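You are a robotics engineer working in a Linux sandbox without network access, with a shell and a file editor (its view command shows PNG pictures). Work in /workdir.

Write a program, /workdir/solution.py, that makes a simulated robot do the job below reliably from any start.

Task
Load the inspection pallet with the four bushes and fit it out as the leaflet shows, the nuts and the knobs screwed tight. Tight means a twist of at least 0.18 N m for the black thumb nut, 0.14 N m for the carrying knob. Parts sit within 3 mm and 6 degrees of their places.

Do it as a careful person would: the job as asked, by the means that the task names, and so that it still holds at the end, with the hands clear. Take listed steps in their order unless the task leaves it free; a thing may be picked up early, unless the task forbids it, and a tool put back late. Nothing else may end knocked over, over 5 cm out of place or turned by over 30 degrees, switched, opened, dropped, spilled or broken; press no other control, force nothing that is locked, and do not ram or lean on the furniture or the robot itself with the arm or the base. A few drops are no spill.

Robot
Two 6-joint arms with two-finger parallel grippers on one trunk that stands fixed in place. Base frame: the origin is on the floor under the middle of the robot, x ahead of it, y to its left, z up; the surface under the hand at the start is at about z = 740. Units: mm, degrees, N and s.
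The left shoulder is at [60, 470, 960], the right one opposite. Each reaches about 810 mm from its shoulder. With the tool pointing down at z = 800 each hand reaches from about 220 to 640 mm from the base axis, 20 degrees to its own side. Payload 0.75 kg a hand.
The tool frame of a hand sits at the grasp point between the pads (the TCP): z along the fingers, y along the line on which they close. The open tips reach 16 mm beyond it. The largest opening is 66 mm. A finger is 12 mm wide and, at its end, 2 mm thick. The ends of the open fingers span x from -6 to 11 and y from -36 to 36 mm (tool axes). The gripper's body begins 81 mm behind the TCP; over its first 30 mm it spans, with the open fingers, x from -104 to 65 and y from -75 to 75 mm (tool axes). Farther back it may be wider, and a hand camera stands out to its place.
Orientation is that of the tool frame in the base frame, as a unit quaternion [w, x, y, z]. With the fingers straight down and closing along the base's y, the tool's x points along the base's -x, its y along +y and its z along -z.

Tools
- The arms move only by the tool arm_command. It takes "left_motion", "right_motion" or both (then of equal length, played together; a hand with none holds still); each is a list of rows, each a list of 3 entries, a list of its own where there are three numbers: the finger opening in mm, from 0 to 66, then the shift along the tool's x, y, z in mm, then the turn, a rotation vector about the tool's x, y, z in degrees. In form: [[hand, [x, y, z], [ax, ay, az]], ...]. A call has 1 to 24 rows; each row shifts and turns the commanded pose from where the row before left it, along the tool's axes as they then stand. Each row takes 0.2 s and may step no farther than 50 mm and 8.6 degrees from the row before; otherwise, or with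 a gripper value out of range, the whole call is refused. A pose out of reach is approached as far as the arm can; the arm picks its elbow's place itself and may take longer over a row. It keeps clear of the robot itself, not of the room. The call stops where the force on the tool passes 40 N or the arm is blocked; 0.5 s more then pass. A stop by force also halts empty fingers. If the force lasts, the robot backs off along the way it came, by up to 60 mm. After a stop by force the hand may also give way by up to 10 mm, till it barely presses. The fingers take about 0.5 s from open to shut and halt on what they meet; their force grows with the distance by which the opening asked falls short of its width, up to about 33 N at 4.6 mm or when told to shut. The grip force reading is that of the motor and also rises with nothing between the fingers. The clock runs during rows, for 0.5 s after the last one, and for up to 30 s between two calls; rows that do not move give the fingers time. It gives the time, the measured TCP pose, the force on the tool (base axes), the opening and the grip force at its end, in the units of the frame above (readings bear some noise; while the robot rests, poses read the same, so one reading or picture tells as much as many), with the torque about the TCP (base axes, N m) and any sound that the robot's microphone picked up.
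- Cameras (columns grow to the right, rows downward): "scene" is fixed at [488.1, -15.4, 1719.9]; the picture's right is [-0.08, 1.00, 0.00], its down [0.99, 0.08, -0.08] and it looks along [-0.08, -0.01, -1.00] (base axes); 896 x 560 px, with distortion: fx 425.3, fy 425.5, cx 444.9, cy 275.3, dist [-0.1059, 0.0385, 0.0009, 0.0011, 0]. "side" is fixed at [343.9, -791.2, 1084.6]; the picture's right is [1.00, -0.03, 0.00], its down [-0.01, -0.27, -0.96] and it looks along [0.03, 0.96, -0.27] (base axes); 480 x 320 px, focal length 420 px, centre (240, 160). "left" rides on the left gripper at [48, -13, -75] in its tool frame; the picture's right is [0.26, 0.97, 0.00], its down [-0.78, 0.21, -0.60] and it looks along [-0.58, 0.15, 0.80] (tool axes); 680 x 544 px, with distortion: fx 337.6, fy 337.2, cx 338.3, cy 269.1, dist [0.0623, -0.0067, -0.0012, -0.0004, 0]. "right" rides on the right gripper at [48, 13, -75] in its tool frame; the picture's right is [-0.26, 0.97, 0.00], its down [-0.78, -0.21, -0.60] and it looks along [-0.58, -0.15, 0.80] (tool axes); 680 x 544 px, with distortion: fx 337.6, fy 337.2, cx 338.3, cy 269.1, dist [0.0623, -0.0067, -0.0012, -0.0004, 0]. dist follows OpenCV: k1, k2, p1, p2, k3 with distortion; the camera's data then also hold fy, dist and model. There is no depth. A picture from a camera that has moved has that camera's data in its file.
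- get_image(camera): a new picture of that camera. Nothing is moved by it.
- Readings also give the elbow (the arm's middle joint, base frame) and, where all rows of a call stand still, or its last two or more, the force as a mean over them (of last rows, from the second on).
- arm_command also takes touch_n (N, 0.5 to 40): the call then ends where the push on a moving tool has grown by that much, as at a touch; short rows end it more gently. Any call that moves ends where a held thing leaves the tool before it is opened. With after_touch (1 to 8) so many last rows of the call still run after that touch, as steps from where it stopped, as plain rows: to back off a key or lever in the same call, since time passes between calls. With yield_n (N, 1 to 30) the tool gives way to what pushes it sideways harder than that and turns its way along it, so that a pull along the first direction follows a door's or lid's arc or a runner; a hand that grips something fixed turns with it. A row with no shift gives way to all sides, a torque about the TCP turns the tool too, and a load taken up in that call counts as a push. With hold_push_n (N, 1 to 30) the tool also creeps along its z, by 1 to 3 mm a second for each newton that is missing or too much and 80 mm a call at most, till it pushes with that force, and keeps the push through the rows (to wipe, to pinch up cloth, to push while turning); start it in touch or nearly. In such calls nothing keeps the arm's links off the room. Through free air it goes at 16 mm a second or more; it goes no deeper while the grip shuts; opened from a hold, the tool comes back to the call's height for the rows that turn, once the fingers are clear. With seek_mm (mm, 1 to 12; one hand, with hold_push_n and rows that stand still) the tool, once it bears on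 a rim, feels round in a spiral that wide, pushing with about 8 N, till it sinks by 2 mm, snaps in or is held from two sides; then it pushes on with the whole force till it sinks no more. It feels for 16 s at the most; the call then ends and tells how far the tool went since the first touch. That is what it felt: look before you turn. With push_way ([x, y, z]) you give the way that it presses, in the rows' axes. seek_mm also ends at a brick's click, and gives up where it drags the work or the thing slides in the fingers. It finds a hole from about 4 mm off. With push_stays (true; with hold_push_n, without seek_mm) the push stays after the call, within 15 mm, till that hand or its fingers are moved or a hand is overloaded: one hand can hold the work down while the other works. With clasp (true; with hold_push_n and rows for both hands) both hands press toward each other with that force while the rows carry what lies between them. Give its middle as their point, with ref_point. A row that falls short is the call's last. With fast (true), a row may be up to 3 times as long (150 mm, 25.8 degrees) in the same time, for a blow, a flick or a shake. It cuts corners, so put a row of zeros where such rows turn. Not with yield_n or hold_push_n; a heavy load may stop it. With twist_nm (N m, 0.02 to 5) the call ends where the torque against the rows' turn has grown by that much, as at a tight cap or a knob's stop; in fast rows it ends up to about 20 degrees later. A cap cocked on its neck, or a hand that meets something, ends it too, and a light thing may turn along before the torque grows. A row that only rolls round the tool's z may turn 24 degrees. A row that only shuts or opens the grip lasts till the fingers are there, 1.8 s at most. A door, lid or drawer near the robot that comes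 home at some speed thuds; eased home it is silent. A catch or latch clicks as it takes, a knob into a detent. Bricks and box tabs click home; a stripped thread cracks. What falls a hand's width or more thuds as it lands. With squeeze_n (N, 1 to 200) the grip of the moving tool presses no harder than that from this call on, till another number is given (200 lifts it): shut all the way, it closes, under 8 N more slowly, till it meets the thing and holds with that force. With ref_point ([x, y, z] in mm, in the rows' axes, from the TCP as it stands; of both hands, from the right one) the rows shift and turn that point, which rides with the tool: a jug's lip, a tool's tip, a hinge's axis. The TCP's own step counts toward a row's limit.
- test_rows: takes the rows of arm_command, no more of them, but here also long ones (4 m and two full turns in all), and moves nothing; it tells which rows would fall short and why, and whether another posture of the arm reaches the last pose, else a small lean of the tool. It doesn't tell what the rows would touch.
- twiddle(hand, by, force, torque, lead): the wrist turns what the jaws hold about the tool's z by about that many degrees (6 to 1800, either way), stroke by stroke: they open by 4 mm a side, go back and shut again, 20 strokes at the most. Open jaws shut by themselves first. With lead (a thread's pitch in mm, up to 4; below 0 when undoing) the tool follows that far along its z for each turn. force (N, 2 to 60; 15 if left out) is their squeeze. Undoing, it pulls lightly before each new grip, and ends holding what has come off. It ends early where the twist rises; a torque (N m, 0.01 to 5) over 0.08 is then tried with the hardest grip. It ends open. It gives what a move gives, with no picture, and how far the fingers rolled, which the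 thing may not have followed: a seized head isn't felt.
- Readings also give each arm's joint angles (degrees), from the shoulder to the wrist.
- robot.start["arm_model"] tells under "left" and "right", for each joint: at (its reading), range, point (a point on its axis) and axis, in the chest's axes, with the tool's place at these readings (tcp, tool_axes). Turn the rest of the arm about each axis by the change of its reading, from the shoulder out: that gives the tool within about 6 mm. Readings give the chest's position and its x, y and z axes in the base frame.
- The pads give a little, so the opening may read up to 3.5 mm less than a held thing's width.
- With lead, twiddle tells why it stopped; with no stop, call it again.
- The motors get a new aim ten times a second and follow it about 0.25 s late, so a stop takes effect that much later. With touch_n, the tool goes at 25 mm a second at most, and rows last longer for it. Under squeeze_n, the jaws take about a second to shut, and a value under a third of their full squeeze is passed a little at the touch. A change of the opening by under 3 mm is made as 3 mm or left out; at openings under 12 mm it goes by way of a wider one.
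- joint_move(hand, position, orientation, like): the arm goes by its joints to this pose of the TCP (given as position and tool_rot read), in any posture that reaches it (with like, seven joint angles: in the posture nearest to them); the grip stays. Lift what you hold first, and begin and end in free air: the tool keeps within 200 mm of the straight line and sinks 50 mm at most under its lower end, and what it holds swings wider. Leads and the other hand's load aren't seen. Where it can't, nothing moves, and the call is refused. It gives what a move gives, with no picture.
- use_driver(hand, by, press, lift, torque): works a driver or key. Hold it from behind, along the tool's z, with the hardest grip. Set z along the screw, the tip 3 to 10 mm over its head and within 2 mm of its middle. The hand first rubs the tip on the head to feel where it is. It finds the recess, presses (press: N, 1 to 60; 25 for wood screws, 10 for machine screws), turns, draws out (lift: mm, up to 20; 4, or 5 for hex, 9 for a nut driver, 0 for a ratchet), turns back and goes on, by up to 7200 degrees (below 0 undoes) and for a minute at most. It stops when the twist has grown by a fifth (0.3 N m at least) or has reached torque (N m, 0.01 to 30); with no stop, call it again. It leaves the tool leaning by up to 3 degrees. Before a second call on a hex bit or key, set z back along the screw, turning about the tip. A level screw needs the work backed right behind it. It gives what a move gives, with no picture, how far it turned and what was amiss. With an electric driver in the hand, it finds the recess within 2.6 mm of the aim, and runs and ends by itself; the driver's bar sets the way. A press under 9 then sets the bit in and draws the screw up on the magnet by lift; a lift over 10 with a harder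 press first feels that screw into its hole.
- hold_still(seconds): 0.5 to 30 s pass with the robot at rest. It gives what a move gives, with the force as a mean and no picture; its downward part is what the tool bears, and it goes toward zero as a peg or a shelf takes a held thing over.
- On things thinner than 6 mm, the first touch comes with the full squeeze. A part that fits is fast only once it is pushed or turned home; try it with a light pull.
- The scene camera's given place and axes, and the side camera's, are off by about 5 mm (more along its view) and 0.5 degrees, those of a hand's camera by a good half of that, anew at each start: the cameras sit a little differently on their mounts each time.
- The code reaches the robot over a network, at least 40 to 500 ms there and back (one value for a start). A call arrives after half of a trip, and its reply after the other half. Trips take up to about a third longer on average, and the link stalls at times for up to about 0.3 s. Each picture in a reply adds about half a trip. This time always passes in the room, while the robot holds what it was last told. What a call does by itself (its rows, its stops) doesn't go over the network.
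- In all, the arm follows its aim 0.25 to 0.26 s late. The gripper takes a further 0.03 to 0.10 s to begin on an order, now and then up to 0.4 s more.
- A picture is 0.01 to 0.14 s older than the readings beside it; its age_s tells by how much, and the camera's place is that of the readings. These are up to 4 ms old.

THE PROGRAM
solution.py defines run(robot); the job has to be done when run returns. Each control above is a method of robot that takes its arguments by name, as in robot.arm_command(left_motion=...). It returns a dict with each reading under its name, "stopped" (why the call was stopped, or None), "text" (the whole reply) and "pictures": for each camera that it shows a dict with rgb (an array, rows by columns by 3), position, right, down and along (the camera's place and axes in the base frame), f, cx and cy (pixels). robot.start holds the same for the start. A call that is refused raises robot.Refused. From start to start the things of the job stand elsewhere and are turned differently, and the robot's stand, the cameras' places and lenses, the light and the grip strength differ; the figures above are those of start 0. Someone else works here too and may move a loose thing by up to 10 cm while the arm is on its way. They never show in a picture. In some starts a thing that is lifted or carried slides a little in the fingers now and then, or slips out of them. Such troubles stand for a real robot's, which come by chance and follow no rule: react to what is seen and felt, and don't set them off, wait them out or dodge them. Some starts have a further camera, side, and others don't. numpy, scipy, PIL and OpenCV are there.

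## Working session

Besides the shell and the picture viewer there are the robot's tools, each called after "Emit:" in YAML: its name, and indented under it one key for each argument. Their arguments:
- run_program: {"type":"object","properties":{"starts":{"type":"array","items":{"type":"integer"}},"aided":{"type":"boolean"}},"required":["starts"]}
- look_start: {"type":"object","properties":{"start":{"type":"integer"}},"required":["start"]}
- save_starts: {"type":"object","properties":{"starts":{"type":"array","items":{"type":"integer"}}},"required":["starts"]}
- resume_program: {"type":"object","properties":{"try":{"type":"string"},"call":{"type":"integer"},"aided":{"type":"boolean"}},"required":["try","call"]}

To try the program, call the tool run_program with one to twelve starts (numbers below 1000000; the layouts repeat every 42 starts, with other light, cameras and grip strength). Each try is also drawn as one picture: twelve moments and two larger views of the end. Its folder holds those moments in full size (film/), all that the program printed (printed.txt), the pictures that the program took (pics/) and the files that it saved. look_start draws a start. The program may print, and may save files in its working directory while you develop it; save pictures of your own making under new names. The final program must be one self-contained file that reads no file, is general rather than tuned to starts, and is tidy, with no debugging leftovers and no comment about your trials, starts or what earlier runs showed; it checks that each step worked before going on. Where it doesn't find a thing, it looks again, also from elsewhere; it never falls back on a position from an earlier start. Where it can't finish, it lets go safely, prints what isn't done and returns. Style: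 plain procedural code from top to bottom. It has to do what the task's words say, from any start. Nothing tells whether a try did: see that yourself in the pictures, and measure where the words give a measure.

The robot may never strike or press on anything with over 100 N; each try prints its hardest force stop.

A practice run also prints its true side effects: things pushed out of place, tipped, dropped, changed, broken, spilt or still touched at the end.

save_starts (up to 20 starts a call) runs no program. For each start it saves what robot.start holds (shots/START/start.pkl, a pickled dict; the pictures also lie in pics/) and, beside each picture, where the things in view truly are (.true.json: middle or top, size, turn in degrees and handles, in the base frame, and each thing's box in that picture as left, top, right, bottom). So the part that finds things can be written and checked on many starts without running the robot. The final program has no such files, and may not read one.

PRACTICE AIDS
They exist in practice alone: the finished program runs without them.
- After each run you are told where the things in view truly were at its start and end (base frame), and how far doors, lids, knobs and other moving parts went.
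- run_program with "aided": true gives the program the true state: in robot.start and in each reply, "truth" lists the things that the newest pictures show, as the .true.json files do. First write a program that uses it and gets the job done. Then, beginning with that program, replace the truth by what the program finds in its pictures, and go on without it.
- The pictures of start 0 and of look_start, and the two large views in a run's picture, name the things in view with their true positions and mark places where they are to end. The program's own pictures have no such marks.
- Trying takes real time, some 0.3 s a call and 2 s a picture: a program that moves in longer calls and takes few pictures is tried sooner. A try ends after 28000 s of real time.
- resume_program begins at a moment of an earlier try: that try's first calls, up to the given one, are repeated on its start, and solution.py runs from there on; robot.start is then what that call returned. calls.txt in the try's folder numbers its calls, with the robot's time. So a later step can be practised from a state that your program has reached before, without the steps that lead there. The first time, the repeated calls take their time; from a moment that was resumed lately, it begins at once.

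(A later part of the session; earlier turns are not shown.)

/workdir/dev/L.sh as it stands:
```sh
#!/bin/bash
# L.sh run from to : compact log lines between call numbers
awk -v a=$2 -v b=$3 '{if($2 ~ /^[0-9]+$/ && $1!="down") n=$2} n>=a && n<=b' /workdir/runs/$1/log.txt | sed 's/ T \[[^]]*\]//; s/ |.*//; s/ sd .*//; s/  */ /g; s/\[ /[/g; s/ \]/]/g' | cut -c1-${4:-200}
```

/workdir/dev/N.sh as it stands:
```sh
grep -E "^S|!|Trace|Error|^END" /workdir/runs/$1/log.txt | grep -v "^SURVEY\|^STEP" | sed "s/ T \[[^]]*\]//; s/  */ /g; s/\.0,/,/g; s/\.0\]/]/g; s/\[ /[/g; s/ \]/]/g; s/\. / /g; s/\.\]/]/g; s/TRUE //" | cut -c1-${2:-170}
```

```bash
cd /workdir; for s in 35 37 6 13; do echo == $s; bash dev/N.sh 021_start$s 150 | grep -v "S run\|S tight\|S put.*mandrel\|S done.*mandrel\|SPLAN.*mandrel\|S done.*bush\|TROUBLE.*arm was stopped" | sed 's/; the commanded.*//; s/ arm_command stopped//' | awk -v s=$s '{ if (s==35 && $1=="SPLAN" && $2>=515) exit; print }'; done
```

```text
== 35
SPLAN 154 bush 44 right cost 6 lean 0 take 55 put 30 [372 -23 740] -> [42 -36 8] 1.7s
S put 179 bush [0 0 0] above -0.6 [-0 0 0] yaw 1 tilt 0 pal 459 -215 -90
SPLAN 183 bush 44 right cost 6 lean 0 take 63 put 39 [281 -43 740] -> [-42 -36 8] 1.0s
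S put 210 bush [0 0 0] above -0.6 [-1 0 0] yaw 70 tilt 0 pal 459 -215 -90
SPLAN 214 bush 44 right cost 8 lean 4 take 55 put 26 [473 -63 740] -> [42 36 8] 0.5s
S put 243 bush [0 0 0] above -0.8 [-1 1 0] yaw 69 tilt 0 pal 459 -215 -90
SPLAN 247 bush 44 right cost 17 lean 20 take 48 put 4 [485 10 740] -> [-42 36 8] 0.2s
S put 271 bush [0 0 0] above -0.8 [1 -1 -1] yaw 110 tilt 2 pal 459 -215 -90
SPLAN 275 clamp 50 right cost 13 lean 0 take 428 put 90 [319 -122 740] -> [42 0 30] 0.1s
S put 296 clamp [0 0 0] above 21.7 [-1 2 21] yaw -180 tilt 2 pal 459 -215 -90
S put 316 clamp [0 0 0] above 0.5 [-0 1 0] yaw -180 tilt 2 pal 459 -215 -90
S done 320 clamp [0.18 -0.81 0.61] [-0 0 0] yaw -180 tilt 0 pal 459 -215 -90
SPLAN 320 clamp 18 right cost 39 lean 28 take 83 put 180 [559 -53 740] -> [-42 0 30] 0.0s
S put 356 clamp [0 0 0] above -0.9 [0 0 0] yaw 1 tilt 1 pal 459 -215 -90
S done 360 clamp [0.15 0.45 0.23] [-1 0 0] yaw 1 tilt 0 pal 459 -215 -90
SPLAN 360 nut 26 right cost 12 lean 0 take 64 put 66 [297 18 740] -> [-42 0 40] 0.6s
S put 383 nut [0 0 0] above 3.6 [-1 0 -10] yaw 1 tilt 0 pal 459 -215 -90
S first 385 174.94645043592405 F [-2 -2.6 3.7] g 24.9/33 [-1 0 -10] yaw 1 tilt 0 pal 459 -215 -90
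S pull 386 0.3912011419920418 F [-6.2 -4.4 -12.1] g 24.9/33 [-1 -0.2 -10] yaw 1 tilt 0 pal 456 -216 -89
S strokes 0 295.0
S done 515 nut [0.09 0.04 -1.16] [-0 0.5 -10] yaw 0 tilt 0 pal 456 -216 -88
== 37
SPLAN 157 bush 44 right cost 11 lean 4 take 35 put 32 [405 -225 740] -> [42 -36 8] 1.4s
S put 182 bush [0 0 0] above -0.3 [-0.2 -1.2 0] yaw -24 tilt 0 pal 594 -117 -97
SPLAN 186 bush 44 right cost 17 lean 20 take 47 put 18 [478 -22 740] -> [42 36 8] 1.3s
S put 216 bush [0 0 0] above -0.4 [-1 -0.7 0] yaw 67 tilt 1 pal 594 -117 -97
SPLAN 220 bush 44 right cost 64 lean 44 take 55 put 4 [482 142 740] -> [-42 36 8] 1.4s
S put 252 bush [0 0 0] above 0.0 [-0.8 1.1 -1] yaw 67 tilt 1 pal 594 -117 -97
SPLAN 256 bush RELAY 44 left cost 56 lean 20 take -34 put -49 [593 115 740] -> [-91.92 -156.74 -21] 0.5s
S put 282 bush [0 0 0] above -1.1 [1.4 -0.5 0] yaw -169 tilt 0 pal 594 -117 -97
SPLAN 286 bush 44 right cost 15 lean 24 take 49 put 38 [465 -2 739] -> [-42 -36 8] 0.2s
S put 319 bush [0 0 0] above -0.6 [-0 0.6 0] yaw -180 tilt 0 pal 594 -117 -97
SPLAN 323 clamp 18 right cost 29 lean 12 take 33 put -7 [384 -102 740] -> [42 0 30] 0.1s
S put 351 clamp [0 0 0] above 20.9 [-0.8 1 20] yaw -179 tilt 3 pal 594 -117 -97
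S put 359 clamp [0 0 0] above 22.1 [-3.9 1.7 22] yaw -179 tilt 1 pal 594 -117 -97
S put 376 clamp [0.64 0.64 0] above -0.2 [-0.6 -1 0] yaw -180 tilt 0 pal 594 -117 -97
S done 380 clamp [0.3 0.36 0.45] [-0.7 0 0] yaw -180 tilt 0 pal 594 -117 -97
SPLAN 380 clamp 18 right cost 52 lean 40 take 72 put -7 [516 71 740] -> [-42 0 30] 0.2s
S put 417 clamp [0 0 0] above -0.2 [-0.4 0.8 0] yaw -179 tilt 1 pal 594 -117 -97
S done 421 clamp [0.84 -0.29 -0.27] [-0.3 -0.2 0] yaw -179 tilt 0 pal 594 -117 -97
SPLAN 421 nut 26 right cost 20 lean 16 take 56 put 60 [365 -22 740] -> [42 0 40] 1.0s
S put 444 nut [0 0 0] above 4.3 [-0.8 1 -10] yaw -180 tilt 0 pal 593 -117 -97
S first 446 95.28690143101579 F [-9 -6.5 1.6] g 24.8/23 [-0.8 1 -10] yaw -180 tilt 0 pal 593 -117 -97
S pull 447 0.3524490553356827 F [-1.7 -1.5 -5.7] g 24.8/23 [-0.8 1 -10] yaw -180 tilt 0 pal 593 -117 -97
S strokes 28 140.0
 ! 480 in row 5 (right hand): the held thing left the tool
SPLAN 485 nut 26 right cost 28 lean 28 take 86 put 66 [409 52 740] -> [-42 0 40] 0.2s
S put 517 nut [0 0 0] above 3.9 [0 0.3 6] yaw 19 tilt 0 cl -89 pal 583 -124 -102
S first 518 74.8479004032379 F [1.9 2.4 4.7] g 24.8/23 [0.2 0 6] yaw -56 tilt 0 cl -90 pal 583 -124 -101
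S pull 519 0.250317365632327 F [-3.5 -4.5 -6.5] g 24.8/23 [0.2 0 6] yaw -57 tilt 0 cl -90 pal 583 -124 -101
S strokes 32 100.0
S TROUBLE 549 the fingers did not close on the nut
SPLAN 554 knob 28 right cost 2 lean 0 take 11 put 56 [402 -402 740] -> [100 0 0] 0.4s
S put 579 knob [0 0 0] above 10.1 [-3 2.9 9] yaw 18 tilt 3 pal 577 -125 -100
S put 590 knob [0 0 0] above 7.9 [0.4 0.4 8] yaw 19 tilt 0 pal 577 -125 -100
S first 592 175.29185628939462 F [2.1 2.1 5.1] g 26.8/23 [0.4 0.4 7] yaw -157 tilt 0 pal 577 -125 -100
S pull 593 0.14305527680642172 F [10.6 5.3 2.1] g 26.8/23 [0.4 0.4 7] yaw -157 tilt 0 pal 577 -125 -100
S strokes 0 295.0
S done 716 knob [0.04 -1.02 0.48] [0.8 0.2 0] yaw 18 tilt 0 pal 574 -125 -101
SPLAN 716 knob 28 right cost 100 lean 36 take 125 put 69 [478 -180 740] -> [-100 0 0] 0.6s
S TROUBLE 720 the knob is not where it was
SPLAN 724 knob 28 right cost 110 lean 36 take 91 put 69 [484 -96 740] -> [-100 0 0] 1.0s
S TROUBLE 727 the knob is not where it was
SPLAN 731 knob 28 right cost 110 lean 36 take 91 put 69 [484 -96 740] -> [-100 0 0] 0.9s
S TROUBLE 734 the knob is not where it was
SPLAN 738 knob 28 right cost 110 lean 36 take 91 put 69 [484 -96 740] -> [-100 0 0] 1.0s
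S TROUBLE 741 the knob is not where it was
END 745 sim 1319 real 2262
== 6
S TROUBLE 43 the mandrel is not seen in the fingers
S TROUBLE 97 the mandrel is not seen in the fingers
SPLAN 194 bush 44 right cost 16 lean 20 take 57 put 48 [413 68 740] -> [42 -36 8] 2.1s
S put 221 bush [0 0 0] above 0.1 [-0.7 -1.6 0] yaw -143 tilt 1 pal 538 -84 -92
SPLAN 225 bush 44 right cost 22 lean 28 take 66 put 14 [332 140 740] -> [42 36 8] 1.6s
S put 257 bush [0 0 0] above 0.1 [0.8 -1.5 -1] yaw -151 tilt 1 pal 538 -84 -92
SPLAN 261 bush 44 left cost 27 lean 32 take -70 put -49 [576 174 740] -> [-42 -36 8] 0.5s
S put 290 bush [0 0 0] above 0.0 [-0.8 -0.5 0] yaw 44 tilt 2 pal 538 -84 -92
SPLAN 294 bush 44 right cost 49 lean 40 take 52 put 10 [504 92 740] -> [-42 36 8] 0.1s
S put 324 bush [0 0 0] above 0.3 [0.7 -0.4 0] yaw 126 tilt 1 pal 538 -84 -92
SPLAN 328 clamp 18 right cost 19 lean 8 take 89 put -2 [312 -120 740] -> [42 0 30] 0.1s
S put 364 clamp [0 0 0] above -0.6 [0 -0.5 0] yaw 1 tilt 1 pal 538 -84 -92
S done 368 clamp [-0.65 -0.44 0.21] [0 -0.5 0] yaw 1 tilt 0 pal 538 -84 -92
SPLAN 368 clamp RELAY 18 left cost 91 lean 24 take 296 put -0 [591 103 740] -> [-79.7 -123.21 -21] 0.2s
S put 394 clamp [0 0 0] above -0.9 [-1.1 1.3 0] yaw -179 tilt 1 pal 538 -84 -92
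S done 398 clamp [1.01 -0.04 0.19] [-1.1 1.3 0] yaw -179 tilt 0 pal 538 -84 -92
SPLAN 398 clamp 18 right cost 36 lean 28 take -0 put -2 [417 -0 740] -> [-42 0 30] 0.0s
S put 423 clamp [0 0 0] above 21.2 [-2 0.5 22] yaw -180 tilt 1 pal 538 -84 -92
S put 442 clamp [0 0 0] above 0.8 [-1 0.5 0] yaw -180 tilt 2 pal 538 -84 -92
S done 446 clamp [-0.22 0.56 0.94] [-1 0.5 0] yaw -180 tilt 0 pal 538 -84 -92
SPLAN 446 nut 26 right cost 16 lean 8 take 41 put 86 [379 -195 740] -> [42 0 40] 0.6s
S TROUBLE 468 the nut is not seen in the fingers
S put 486 nut [0 0 0] above 4.5 [1.1 0 -10] yaw 1 tilt 0 pal 534 -86 -94
S first 488 150.19591396863385 F [0.5 0.8 4.6] g 24.9/33 [1.1 0 -10] yaw 1 tilt 0 pal 534 -86 -94
S pull 489 0.18664764381583154 F [6.5 4.5 -4.2] g 24.9/34 [0.1 -0.1 -10] yaw 0 tilt 0 pal 533 -87 -94
S strokes 8 210.0
 ! 587 in row 7 (right hand): the held thing left the tool
SPLAN 592 nut 26 right cost 30 lean 24 take 100 put 72 [392 -412 740] -> [-42 0 40] 0.2s
S put 621 nut [0 0 0] above 4.4 [-0.1 0.1 6] yaw -122 tilt 0 cl -90 pal 534 -87 -94
S first 622 79.19058268575962 F [-0.6 0.1 8.7] g 24.6/33 [-0.1 0.1 6] yaw 158 tilt 0 cl -90 pal 533 -87 -94
S pull 623 0.19443417730633428 F [1.8 1.2 -3.9] g 24.6/33 [-0.1 0.1 6] yaw 158 tilt 0 cl -90 pal 533 -87 -94
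S strokes 32 115.0
S done 811 nut [40.79 -2.48 0] [0.2 -0.8 0] yaw 174 tilt 0 cl -87 pal 496 -90 -80
SPLAN 811 knob 28 right cost 2 lean 0 take 44 put 61 [314 -224 740] -> [100 0 0] 0.4s
S put 834 knob [0 0 0] above 7.7 [1.6 0.4 8] yaw 46 tilt 0 pal 496 -90 -80
S first 836 175.13125756303327 F [3 2.3 5.1] g 26.1/33 [1.6 0.4 7] yaw -129 tilt 0 pal 496 -90 -80
S pull 837 0.1165463650337415 F [-1.9 -1.9 -8.2] g 26.4/33 [1.4 -0.6 7] yaw -129 tilt 0 pal 494 -90 -80
S strokes 0 295.0
S done 963 knob [-0.17 -0.85 -0.47] [0.3 0.3 0] yaw 46 tilt 0 pal 494 -91 -81
SPLAN 963 knob 28 left cost 13 lean 20 take -42 put -18 [312 -11 740] -> [-100 0 0] 0.1s
S put 986 knob [0 0 0] above 12.3 pal 494 -91 -81
S put 995 knob [0 0 0] above 12.1 pal 494 -91 -81
S put 1001 knob [0.64 0.64 0] above 12.4 pal 494 -91 -81
S put 1009 knob [-0.64 0.64 0] above 12.4 pal 494 -91 -81
S put 1018 knob [-0.64 -0.64 0] above 12.5 pal 494 -91 -81
S put 1031 knob [0.64 -0.64 0] above 12.3 pal 494 -91 -81
S put 1042 knob [1.39 0.8 0] above 14.2 pal 494 -91 -81
S put 1048 knob [0 1.6 0] above 14.3 pal 494 -91 -81
S put 1061 knob [-1.39 0.8 0] above 14.0 pal 494 -91 -81
S put 1067 knob [-1.39 -0.8 0] above 14.0 pal 494 -91 -81
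S put 1080 knob [-0 -1.6 0] above 14.4 pal 494 -91 -81
S put 1089 knob [1.39 -0.8 0] above 13.9 pal 494 -91 -81
S TROUBLE 1090 the knob does not go in
S put 1106 knob [0 0 0] above 10.5 pal 494 -91 -81
S put 1114 knob [0 0 0] above 7.8 pal 494 -91 -81
 ! 1116 arm_command None ['left hand out of reach, approached as far as the arm can: row 1 (row 1: joint 2 at its end (1 is at the shoulder); short by
S first 1116 99.56645463795792 F [-4.2 2.2 9.8] g 26.4/33 pal 490 -87 -79
S pull 1117 0.05137350731638435 F [7.9 -8.5 -5.2] g 26.4/33 pal 489 -86 -79
S strokes 28 130.0
S done 1305 knob [35.46 -39.44 0] pal 465 -58 -68
SPLAN 1305 ball 14 right cost 31 lean 24 take -16 put 51 [552 -252 760] -> [-100 52 0] 0.8s
S put 1338 ball [0 0 0] above -1.1 [1.8 -1.5 0] yaw -127 tilt 5 pal 465 -58 -68
S done 1342 ball [0.75 0.54 -0.97] [0.3 0.2 0] yaw -127 tilt 0 pal 465 -58 -68
SPLAN 1342 ball 14 right cost 3 lean 8 take 26 put 56 [499 -259 760] -> [-100 -52 0] 0.3s
S put 1374 ball [0 0 0] above -0.7 [1 -0.8 0] yaw -162 tilt 5 pal 465 -58 -68
S done 1378 ball [0.92 0.61 -1.34] [-0.5 0.9 0] yaw -162 tilt 0 pal 465 -58 -68
SPLAN 1378 ball 14 right cost 0 lean 0 take 20 put 37 [505 -312 760] -> [100 -52 0] 0.1s
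S put 1405 ball [0 0 0] above -0.4 [0.8 -2.8 0] yaw -177 tilt 6 pal 465 -58 -68
S done 1409 ball [0.5 0.21 -0.51] [-0.3 -0.2 0] yaw -177 tilt 0 pal 465 -58 -68
END 1411 sim 2704 real 6212
== 13
SPLAN 166 bush 44 right cost 6 lean 0 take 60 put 41 [320 -26 740] -> [42 -36 8] 1.8s
S put 192 bush [0 0 0] above -0.1 [-1.4 0.1 0] yaw -128 tilt 1 pal 496 -84 -86
SPLAN 196 bush 44 right cost 12 lean 16 take 66 put 27 [316 97 740] -> [42 36 8] 1.2s
S put 228 bush [0 0 0] above -0.5 [0.7 1.1 0] yaw 8 tilt 1 pal 496 -84 -86
SPLAN 232 bush 44 left cost 18 lean 20 take -35 put -52 [528 141 740] -> [-42 -36 8] 0.8s
S put 268 bush [0 0 0] above -0.5 [0.4 0.8 0] yaw -14 tilt 0 pal 496 -84 -86
SPLAN 272 bush 44 right cost 21 lean 28 take 61 put 23 [390 116 740] -> [-42 36 8] 0.1s
S put 308 bush [0 0 0] above -0.3 [0.5 2 0] yaw 131 tilt 1 pal 496 -84 -86
SPLAN 312 clamp 50 right cost 12 lean 0 take 411 put 94 [272 -170 740] -> [42 0 30] 0.1s
S put 333 clamp [0 0 0] above 21.7 [-0.8 1.1 21] yaw 0 tilt 1 pal 496 -84 -86
S put 340 clamp [0 0 0] above 21.9 [-1.8 1.2 21] yaw -1 tilt 2 pal 496 -84 -86
S put 349 clamp [0.64 0.64 0] above 22.4 [-2.7 2.3 22] yaw -1 tilt 2 pal 496 -84 -86
S put 356 clamp [-0.64 0.64 0] above 22.2 [-2.8 1.3 21] yaw -1 tilt 2 pal 496 -84 -86
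S put 371 clamp [-0.64 -0.64 0] above 0.4 [-0.9 0.1 0] yaw -1 tilt 2 pal 496 -84 -86
S done 375 clamp [0.08 0.27 0.5] [-0.9 0.1 0] yaw -1 tilt 0 pal 496 -84 -86
SPLAN 375 clamp 50 right cost 42 lean 28 take 401 put 94 [459 91 740] -> [-42 0 30] 0.0s
S put 404 clamp [0 0 0] above 0.0 [-0 0.9 0] yaw -180 tilt 1 pal 496 -84 -86
S done 408 clamp [0.3 0.02 0.1] [-0 0.9 0] yaw -180 tilt 0 pal 496 -84 -86
SPLAN 408 nut 26 right cost 12 lean 0 take 8 put 69 [411 -420 740] -> [42 0 40] 0.6s
S put 435 nut [0 0 0] above 4.2 [0.1 0.8 6] yaw 27 tilt 0 cl -90 pal 496 -84 -87
S first 437 173.95518100852436 F [-0.4 -0.3 6.5] g 24.8/32 [0.1 0.8 5] yaw -146 tilt 0 cl -90 pal 496 -84 -87
S pull 438 0.20126118218456668 F [5.1 2.3 -2] g 24.8/32 [0.1 0.8 5] yaw -146 tilt 0 cl -90 pal 496 -84 -87
S strokes 0 295.0
S done 563 nut [0.42 -0.13 -1.09] [0 -0.2 0] yaw -36 tilt 0 cl -90 pal 495 -84 -87
SPLAN 563 nut 26 right cost 25 lean 16 take -49 put 65 [303 -256 740] -> [-42 0 40] 0.1s
S put 590 nut [0 0 0] above 4.1 [1 0.1 -10] yaw -180 tilt 0 pal 495 -84 -87
S first 592 89.54220489225625 F [1.1 1.8 11.5] g 24.8/32 [1 0.1 -10] yaw -180 tilt 0 pal 494 -84 -87
S pull 593 0.4311777329957067 F [-7.9 -9.3 -3.8] g 24.8/32 [1 0.1 -10] yaw -180 tilt 0 pal 494 -84 -87
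S strokes 24 150.0
S done 674 nut [8.62 1.89 0] [0.8 1 -10] yaw -180 tilt 0 pal 485 -86 -83
SPLAN 674 knob 28 right cost 2 lean 0 take 59 put 63 [287 -93 740] -> [100 0 0] 0.5s
S put 697 knob [0 0 0] above 7.5 [1.7 -0.4 8] yaw -111 tilt 0 pal 485 -86 -83
S first 699 174.8967728654997 F [0.4 -0.8 1.5] g 26.2/32 [1.7 -0.4 7] yaw 74 tilt 0 pal 485 -86 -83
S pull 700 0.3344581740323065 F [-0.7 -0.9 -7.1] g 26.2/31 [0.6 0.5 7] yaw 75 tilt 0 pal 484 -87 -84
S strokes 0 295.0
S done 824 knob [0.1 -0.89 -0.19] [1.4 0.2 0] yaw -111 tilt 0 pal 482 -88 -85
SPLAN 824 knob 28 left cost 15 lean 16 take 17 put -17 [281 176 740] -> [-100 0 0] 0.1s
S TROUBLE 829 the knob is not where it was
SPLAN 832 knob 28 right cost 13 lean 20 take 71 put 80 [259 118 740] -> [-100 0 0] 0.1s
S put 860 knob [0 0 0] above 10.3 pal 480 -89 -84
S put 871 knob [0 0 0] above 7.3 pal 480 -89 -84
S first 873 88.9261556925965 F [-11.9 -17.9 -6.8] g 26.7/32 pal 480 -89 -83
 ! 874 arm_command None ['right hand out of reach, approached as far as the arm can: row 1 (row 1: joint 2 at its end (1 is at the shoulder); short by
S pull 874 -0.15934016238873028 F [-10.2 -16.8 -8.2] g 26.7/32 pal 480 -89 -83
S strokes 24 120.0
 ! 1040 in row 21 (right hand): the held thing left the tool
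SPLAN 1045 ball 14 right cost 5 lean 12 take 23 put 51 [537 -263 760] -> [-100 52 0] 0.6s
S TROUBLE 1048 the ball is not where it was
SPLAN 1051 ball 14 right cost 5 lean 12 take 23 put 51 [537 -263 760] -> [-100 52 0] 0.6s
S TROUBLE 1054 the ball is not where it was
SPLAN 1057 ball 14 right cost 5 lean 12 take 23 put 51 [537 -263 760] -> [-100 52 0] 0.6s
S TROUBLE 1060 the ball is not where it was
SPLAN 1063 ball 14 right cost 5 lean 12 take 23 put 51 [537 -263 760] -> [-100 52 0] 0.5s
S TROUBLE 1066 the ball is not where it was
END 1069 sim 2113 real 4186
```

```bash
cd /workdir; bash dev/L.sh 021_start37 444 481 220; echo; bash dev/L.sh 021_start37 517 550 220
```

```text
 fit 444 track_held [-0.27 -0.01 0.33 -0.11 0.83 0.03] hits 52 share 0.80
 held nut grip pt [4.15 -0.28 13.94] axis [-18.48 -0.06] on pallet [40.92 0.69 44.48] tilt 0.5
 fit 444 track_pallet [-0.43 0.35 0.24 0.03 -0.01 -0.1] hits 73 share 1.00
 pallet True moved [0.27 0.54 -0.22 -0. -0.03 0.1] point [41.2 1.22 44.26]
S put 444 nut [0. 0. 0.] above 4.3 TRUE [-0.8 1. -10.] yaw -180 tilt 0 pal 593 -117 -97
 push 446 r [604.5 -151.8 805.] miss [1.33 2.88 0.78] rot 1.4 F [-9. -6.5 1.6] g 24.8/23
S first 446 95.28690143101579 F [-9. -6.5 1.6] g 24.8/23 TRUE [-0.8 1. -10.] yaw -180 tilt 0 pal 593 -117 -97
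 push 447 r [603.1 -154.7 809.2] miss [0.42 0.17 4.65] rot 0.9 F [-1.7 -1.5 -5.7] g 24.8/23
S pull 447 0.3524490553356827 F [-1.7 -1.5 -5.7] g 24.8/23 TRUE [-0.8 1. -10.] yaw -180 tilt 0 pal 593 -117 -97
 push 448 r [602.7 -154.8 804.6] miss [-0.03 0.01 0.11] rot 0.4 F [-8.2 -7.2 -3.4] g 24.8/22
 grip 449 38 F [-8. -5.1 1.2] g 37.8/0
S strokes 28 140.0
 go 451 r [603.2 -152.4 823.2] miss [0.04 -0.88 0.44] rot 0.4 F [4.7 2.4 -0.1] g 37.8/0
 fit 452 track_pallet [-0.1 -0.03 -0.52 -0. 0.04 -0.1] hits 38 share 1.00
 pallet True moved [-0.04 0.12 0.52 0.04 0.01 0.1] point [41.1 -0.03 62.33]
 fit 452 track_part [-0.89 0.74 -1.62 -0.08 -0.02 -0.] hits 70 share 0.72
 part nut True [602.22 -151.64 805.38] on pallet [41.37 -0.98 44.38]
 go 453 r [602.1 -151.7 815.6] miss [0.2 -1.19 0.01] rot 0.1 F [-8.2 -2.8 -0.5] g 37.8/0
 grip 454 0 F [3.6 0.6 3.3] g 24.6/23
 push 455 r [603.7 -151.4 816.7] miss [-3.14 -0.58 -0.55] rot 0.9 F [9.8 4.6 0.5] g 24.8/23
S run 455 70 tw 0.03 above 5.2 F [9.8 4.6 0.5] g 24.8/23 TRUE [-0.8 1. -10.] yaw -180 tilt 0 pal 593 -117 -97
 push 456 r [604.6 -155.7 817.1] miss [3.84 1.34 0.68] rot 1.5 F [-4.2 0.5 8.] g 24.8/23
S run 456 140 tw 0.05 above 5.2 F [-4.2 0.5 8.] g 24.8/23 TRUE [-0.6 0.5 -10.] yaw -180 tilt 0 pal 590 -119 -99
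 grip 457 40 F [-1.5 -1.1 0.6] g 39.8/0
 go 459 r [602.2 -151.6 821.6] miss [-1.21 0.27 -1.4] rot 0.3 F [-0.2 -0.2 0.2] g 39.8/0
 fit 460 track_pallet [-1.18 -0.04 -0.59 -0.04 0.09 0.14] hits 10 share 0.28
 fit 460 track_pallet [-3.23 0.55 -0.07 0.01 0. -1.72] hits 33 share 0.94
 pallet True moved [0.01 4.52 0.07 0. -0.01 1.72] point [41.49 4.77 62.11]
 fit 460 track_part [-1.49 -1.48 -1.51 -0.01 -0.01 0.] hits 58 share 0.60
 part nut False [598.67 -151.72 806.19] on pallet [42. 0. 45.19]
 go 461 r [598.6 -151.8 816.5] miss [0.12 -0.14 0.53] rot 0.1 F [7.8 3.4 0.1] g 39.8/0
 grip 462 0 F [-9.2 -3.2 0.] g 24.8/23
 push 463 r [598.5 -150.8 815.6] miss [-4.17 1.98 -0.48] rot 1.1 F [12.7 7.2 -0.4] g 24.8/22
S run 463 210 tw -0.03 above 5.2 F [12.7 7.2 -0.4] g 24.8/22 TRUE [-0.6 0.5 -10.] yaw -180 tilt 0 pal 590 -119 -99
 push 464 r [599. -155.9 815.9] miss [2.86 3.42 0.12] rot 1.1 F [-16.2 -12.6 2.6] g 24.8/23
S run 464 280 tw 0.00 above 5.2 F [-16.2 -12.6 2.6] g 24.8/23 TRUE [-0.4 0.2 -10.] yaw -180 tilt 0 pal 586 -121 -100
 grip 465 40 F [-0.3 -0.8 0.4] g 39.8/0
 go 467 r [598.7 -151.7 822.4] miss [0.26 0.05 0.34] rot 0.1 F [-9.2 -3.3 -1.6] g 39.8/0
 fit 468 track_pallet [-1.02 -0.1 -0.83 -0.05 0.13 0.08] hits 13 share 0.36
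 fit 468 track_pallet [-2.81 0.64 -0.19 0.01 0.01 -1.6] hits 35 share 0.92
 pallet True moved [0.1 4.04 0.2 0.01 -0.01 1.6] point [42.19 3.79 61.3]
 fit 468 track_part [-2.01 -3.88 -1.95 0.07 -0.05 0.] hits 63 share 0.66
 part nut True [592.76 -154.82 804.24] on pallet [46.19 -1.28 43.24]
 go 469 r [592.8 -154.8 814.5] miss [1.88 0.11 5.24] rot 0.5 F [-0.1 0.3 -1.3] g 39.8/0
 go 470 r [592.7 -154.8 814.5] miss [0.13 1.28 2.34] rot 0.7 F [-4.6 -1.4 -0.9] g 39.8/0
 grip 471 0 F [-5.9 -2.4 0.] g 24.8/23
 push 472 r [591.5 -155.4 812.2] miss [-3.58 0.58 -0.26] rot 0.8 F [10.3 4.2 0.3] g 24.6/23
S run 472 350 tw 0.05 above 4.2 F [10.3 4.2 0.3] g 24.6/23 TRUE [-0.2 -0. -10.] yaw -180 tilt 0 pal 586 -122 -101
 push 473 r [592.4 -157.4 812.2] miss [3.19 2.43 -0.13] rot 1.0 F [-12.4 -9.7 0.] g 24.8/23
S run 473 420 tw -0.04 above 4.2 F [-12.4 -9.7 0.] g 24.8/23 TRUE [-1.2 0.5 -10.] yaw -180 tilt 0 pal 582 -124 -102
 grip 474 40 F [-4.5 -3.6 -0.6] g 39.8/0
 go 476 r [592.8 -154.8 820.5] miss [1.08 -0.92 -0.91] rot 0.2 F [-5.6 -2.3 -0.2] g 39.8/0
 fit 477 track_pallet [-1.03 -0.08 -0.76 -0.04 0.13 0.07] hits 14 share 0.38
 fit 477 track_pallet [-2.82 0.85 0.05 0.01 0. -1.72] hits 34 share 0.87
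 pallet True moved [0.28 4.3 -0.04 0.01 -0.01 1.72] point [45.76 1.78 60.35]
 fit 477 track_part [-1.79 -0.88 -0.73 0.01 -0.01 0.] hits 24 share 0.25
 part nut False [590.78 -149.9 805.22] on pallet [42. 0. 44.22]
 go 478 r [590.7 -150. 815.5] miss [0.16 0.17 1.7] rot 0.3 F [-5.4 -0.6 -0.3] g 39.8/0
 grip 479 0 F [-4.1 -1.9 -0.3] g 24.4/23
 ! 480 arm_command stopped in row 5 (right hand): the held thing left the tool; the commanded pose is now the measured one ['stopped in row 5 (right hand): the held thing left the tool; the commanded pose is now the meas
 push 480 r [589.8 -147.7 813.8] miss [-1.16 -10.3 -5.27] rot 48.9 F [-3.9 -1.1 -0.6] g 0.0/18
S TROUBLE 480 the right arm was stopped: stopped in row 5 (right hand): the held thing left the tool; the commanded pose is now the measured one
 grip 481 14.0 F [-2.5 -1.7 -0.4] g 14.0/0

 fit 517 track_held [-0.41 -0.01 0.47 0.07 1.42 -0.05] hits 61 share 0.97
 held nut grip pt [2.97 -0.32 14.14] axis [-29.17 -0.57] on pallet [-44.33 0.72 43.86] tilt 0.1
 fit 517 track_pallet [-0.3 0.06 0. -0.02 0.01 0.] hits 57 share 1.00
 pallet True moved [0.01 0.3 0.02 0.01 0.03 -0.] point [-44.32 1.02 43.88]
S put 517 nut [0. 0. 0.] above 3.9 TRUE [0. 0.3 6.] yaw 19 tilt 0 cl -89 pal 583 -124 -102
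 push 518 r [608. -75.5 804.7] miss [0.4 3.63 -0.1] rot 0.9 F [1.9 2.4 4.7] g 24.8/23
S first 518 74.8479004032379 F [1.9 2.4 4.7] g 24.8/23 TRUE [0.2 0. 6.] yaw -56 tilt 0 cl -90 pal 583 -124 -101
 push 519 r [607.5 -79.2 809.8] miss [0.25 0.11 4.75] rot 0.6 F [-3.5 -4.5 -6.5] g 24.8/23
S pull 519 0.250317365632327 F [-3.5 -4.5 -6.5] g 24.8/23 TRUE [0.2 0. 6.] yaw -57 tilt 0 cl -90 pal 583 -124 -101
 push 520 r [607.3 -79.3 805.] miss [-0.09 -0.09 0.13] rot 0.4 F [-12.3 -10.8 -2.1] g 24.8/24
 grip 521 38 F [4. 4.1 0.2] g 37.8/0
S strokes 32 100.0
 go 522 r [606.5 -77.6 823.5] miss [-1.41 1.08 -1.89] rot 0.2 F [8.7 4.4 -0.3] g 37.8/0
 fit 523 track_pallet [-1.09 -0.17 -0.18 -0.08 -0. 0.36] hits 46 share 1.00
 pallet True moved [-0.29 1.31 0.24 -0.02 0.08 -0.36] point [-41.52 2.92 64.63]
 fit 523 track_part [0.13 1.13 -1.41 -0.21 0.05 0.] hits 76 share 0.79
 part nut True [606.38 -76.45 805.59] on pallet [-43.17 -0.1 44.59]
 go 524 r [606.4 -76.5 816.1] miss [-0.99 0.55 2.59] rot 0.3 F [9.4 4.9 -1.8] g 37.8/0
 go 525 r [606.4 -76.5 816.1] miss [0.05 -0.44 1.] rot 0.2 F [-2.8 -2.3 -0.6] g 37.8/0
 grip 526 0 F [2.1 1.2 -0.1] g 24.8/24
 push 527 r [606.6 -76.9 814.9] miss [4.47 2.09 0.33] rot 1.5 F [-16.7 -13.6 2.4] g 25.0/23
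S run 527 100 tw 0.07 above 5.3 F [-16.7 -13.6 2.4] g 25.0/23 TRUE [-0.4 -0.6 5.] yaw -148 tilt 0 cl -90 pal 577 -125 -99
 grip 528 40 F [-4.4 -4.1 0.] g 40.0/0
 go 529 r [606.4 -76.5 822.1] miss [-0.18 -0.62 -7.66] rot 0.5 F [-5. -3.2 0.1] g 40.0/0
 fit 530 track_pallet [-0.19 0.14 -0.02 0. 0.01 0.05] hits 14 share 0.30
 fit 530 track_pallet [-5.71 -0.72 0.06 0.02 -0.04 2.1] hits 40 share 0.83
 pallet False moved [0. 0. -0. -0. 0. -0.] point [-43.81 -0.05 68.75]
 fit 530 track_part [2.32 0.15 -0.2 -0. 0.05 -0.] hits 9 share 0.09
 part nut False [606.23 -77.61 806.3] on pallet [-42. 0. 45.3]
 go 531 r [606.2 -77.6 816.8] miss [2.3 0.99 2.02] rot 0.3 F [-7.5 -3.1 0.] g 40.0/0
 go 532 r [606.2 -77.6 816.8] miss [1.93 1.71 9.33] rot 0.5 F [5.9 3.3 -1.7] g 40.0/0
 go 533 r [606.2 -77.6 816.8] miss [1.79 1.45 7.95] rot 0.7 F [7.6 5.1 -1.8] g 40.0/0
 go 534 r [606.2 -77.7 816.8] miss [0.16 0.58 1.63] rot 0.1 F [10.1 4.6 0.] g 40.0/0
 grip 535 0 F [-8.2 -2.1 -0.1] g 24.8/23
 push 536 r [609.3 -74. 814.9] miss [0.85 5.71 0.98] rot 1.5 F [-7.2 -6. 1.9] g 24.8/23
S run 536 200 tw 0.10 above 5.3 F [-7.2 -6. 1.9] g 24.8/23 TRUE [0.4 -0.2 5.] yaw 110 tilt 0 cl -90 pal 579 -124 -100
 push 537 r [606.7 -81.3 813.7] miss [1.76 -0.09 -0.22] rot 0.8 F [1.2 -0.2 0.2] g 24.8/23
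 grip 538 40 F [0.7 1.4 0.5] g 39.8/0
 go 539 r [606.2 -77.6 822.8] miss [-1.47 -1.48 -7.25] rot 0.4 F [-6.4 -3.3 0.6] g 39.8/0
 fit 540 track_pallet [-0.52 0.02 -0.17 -0.01 0.04 0.08] hits 16 share 0.36
 fit 540 track_pallet [-5.31 -0.62 -0.17 -0.01 -0.02 1.75] hits 38 share 0.84
 pallet False moved [0. -0. 0. 0. -0. -0.] point [-43.75 1.13 69.05]
 fit 540 track_part [-1.57 -0.91 -0.55 0.03 -0.03 -0.] hits 8 share 0.08
 part nut False [606.23 -77.61 806.3] on pallet [-42. 0. 45.3]
 go 541 r [606.2 -77.6 816.8] miss [-3.29 -0.74 -9.59] rot 1.0 F [-3.7 -2.6 2.9] g 39.6/0
 go 542 r [606.2 -77.6 816.8] miss [-3.62 -0.86 -9.28] rot 0.9 F [2.9 -0.4 7.2] g 40.0/0
 go 543 r [606.2 -77.6 816.8] miss [-3.24 -1.05 -9.7] rot 1.2 F [-9.9 -4.6 3.2] g 39.6/0
 go 544 r [606.2 -77.6 816.8] miss [-3.31 -1.42 -9.38] rot 1.0 F [1.7 0.2 9.2] g 40.0/1
 go 545 r [606.2 -77.6 816.8] miss [-3.15 -1.71 -9.8] rot 1.2 F [3. 0.9 8.3] g 40.0/1
 go 546 r [606.2 -77.6 816.8] miss [-3.14 -2.15 -9.61] rot 1.2 F [-7. -3.7 6.9] g 39.4/0
 go 547 r [606.2 -77.6 816.8] miss [-3.1 -2.29 -9.51] rot 1.2 F [-6.3 -2.8 9.8] g 39.4/0
 go 548 r [606.2 -77.6 816.8] miss [-2.94 -1.98 -9.42] rot 1.3 F [10.9 5.8 12.7] g 39.2/0
 grip 549 0 F [-9.2 -3.9 11.4] g 0.0/17
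S TROUBLE 549 the fingers did not close on the nut
 grip 550 14.0 F [6.8 2.7 0.8] g 14.0/0
```

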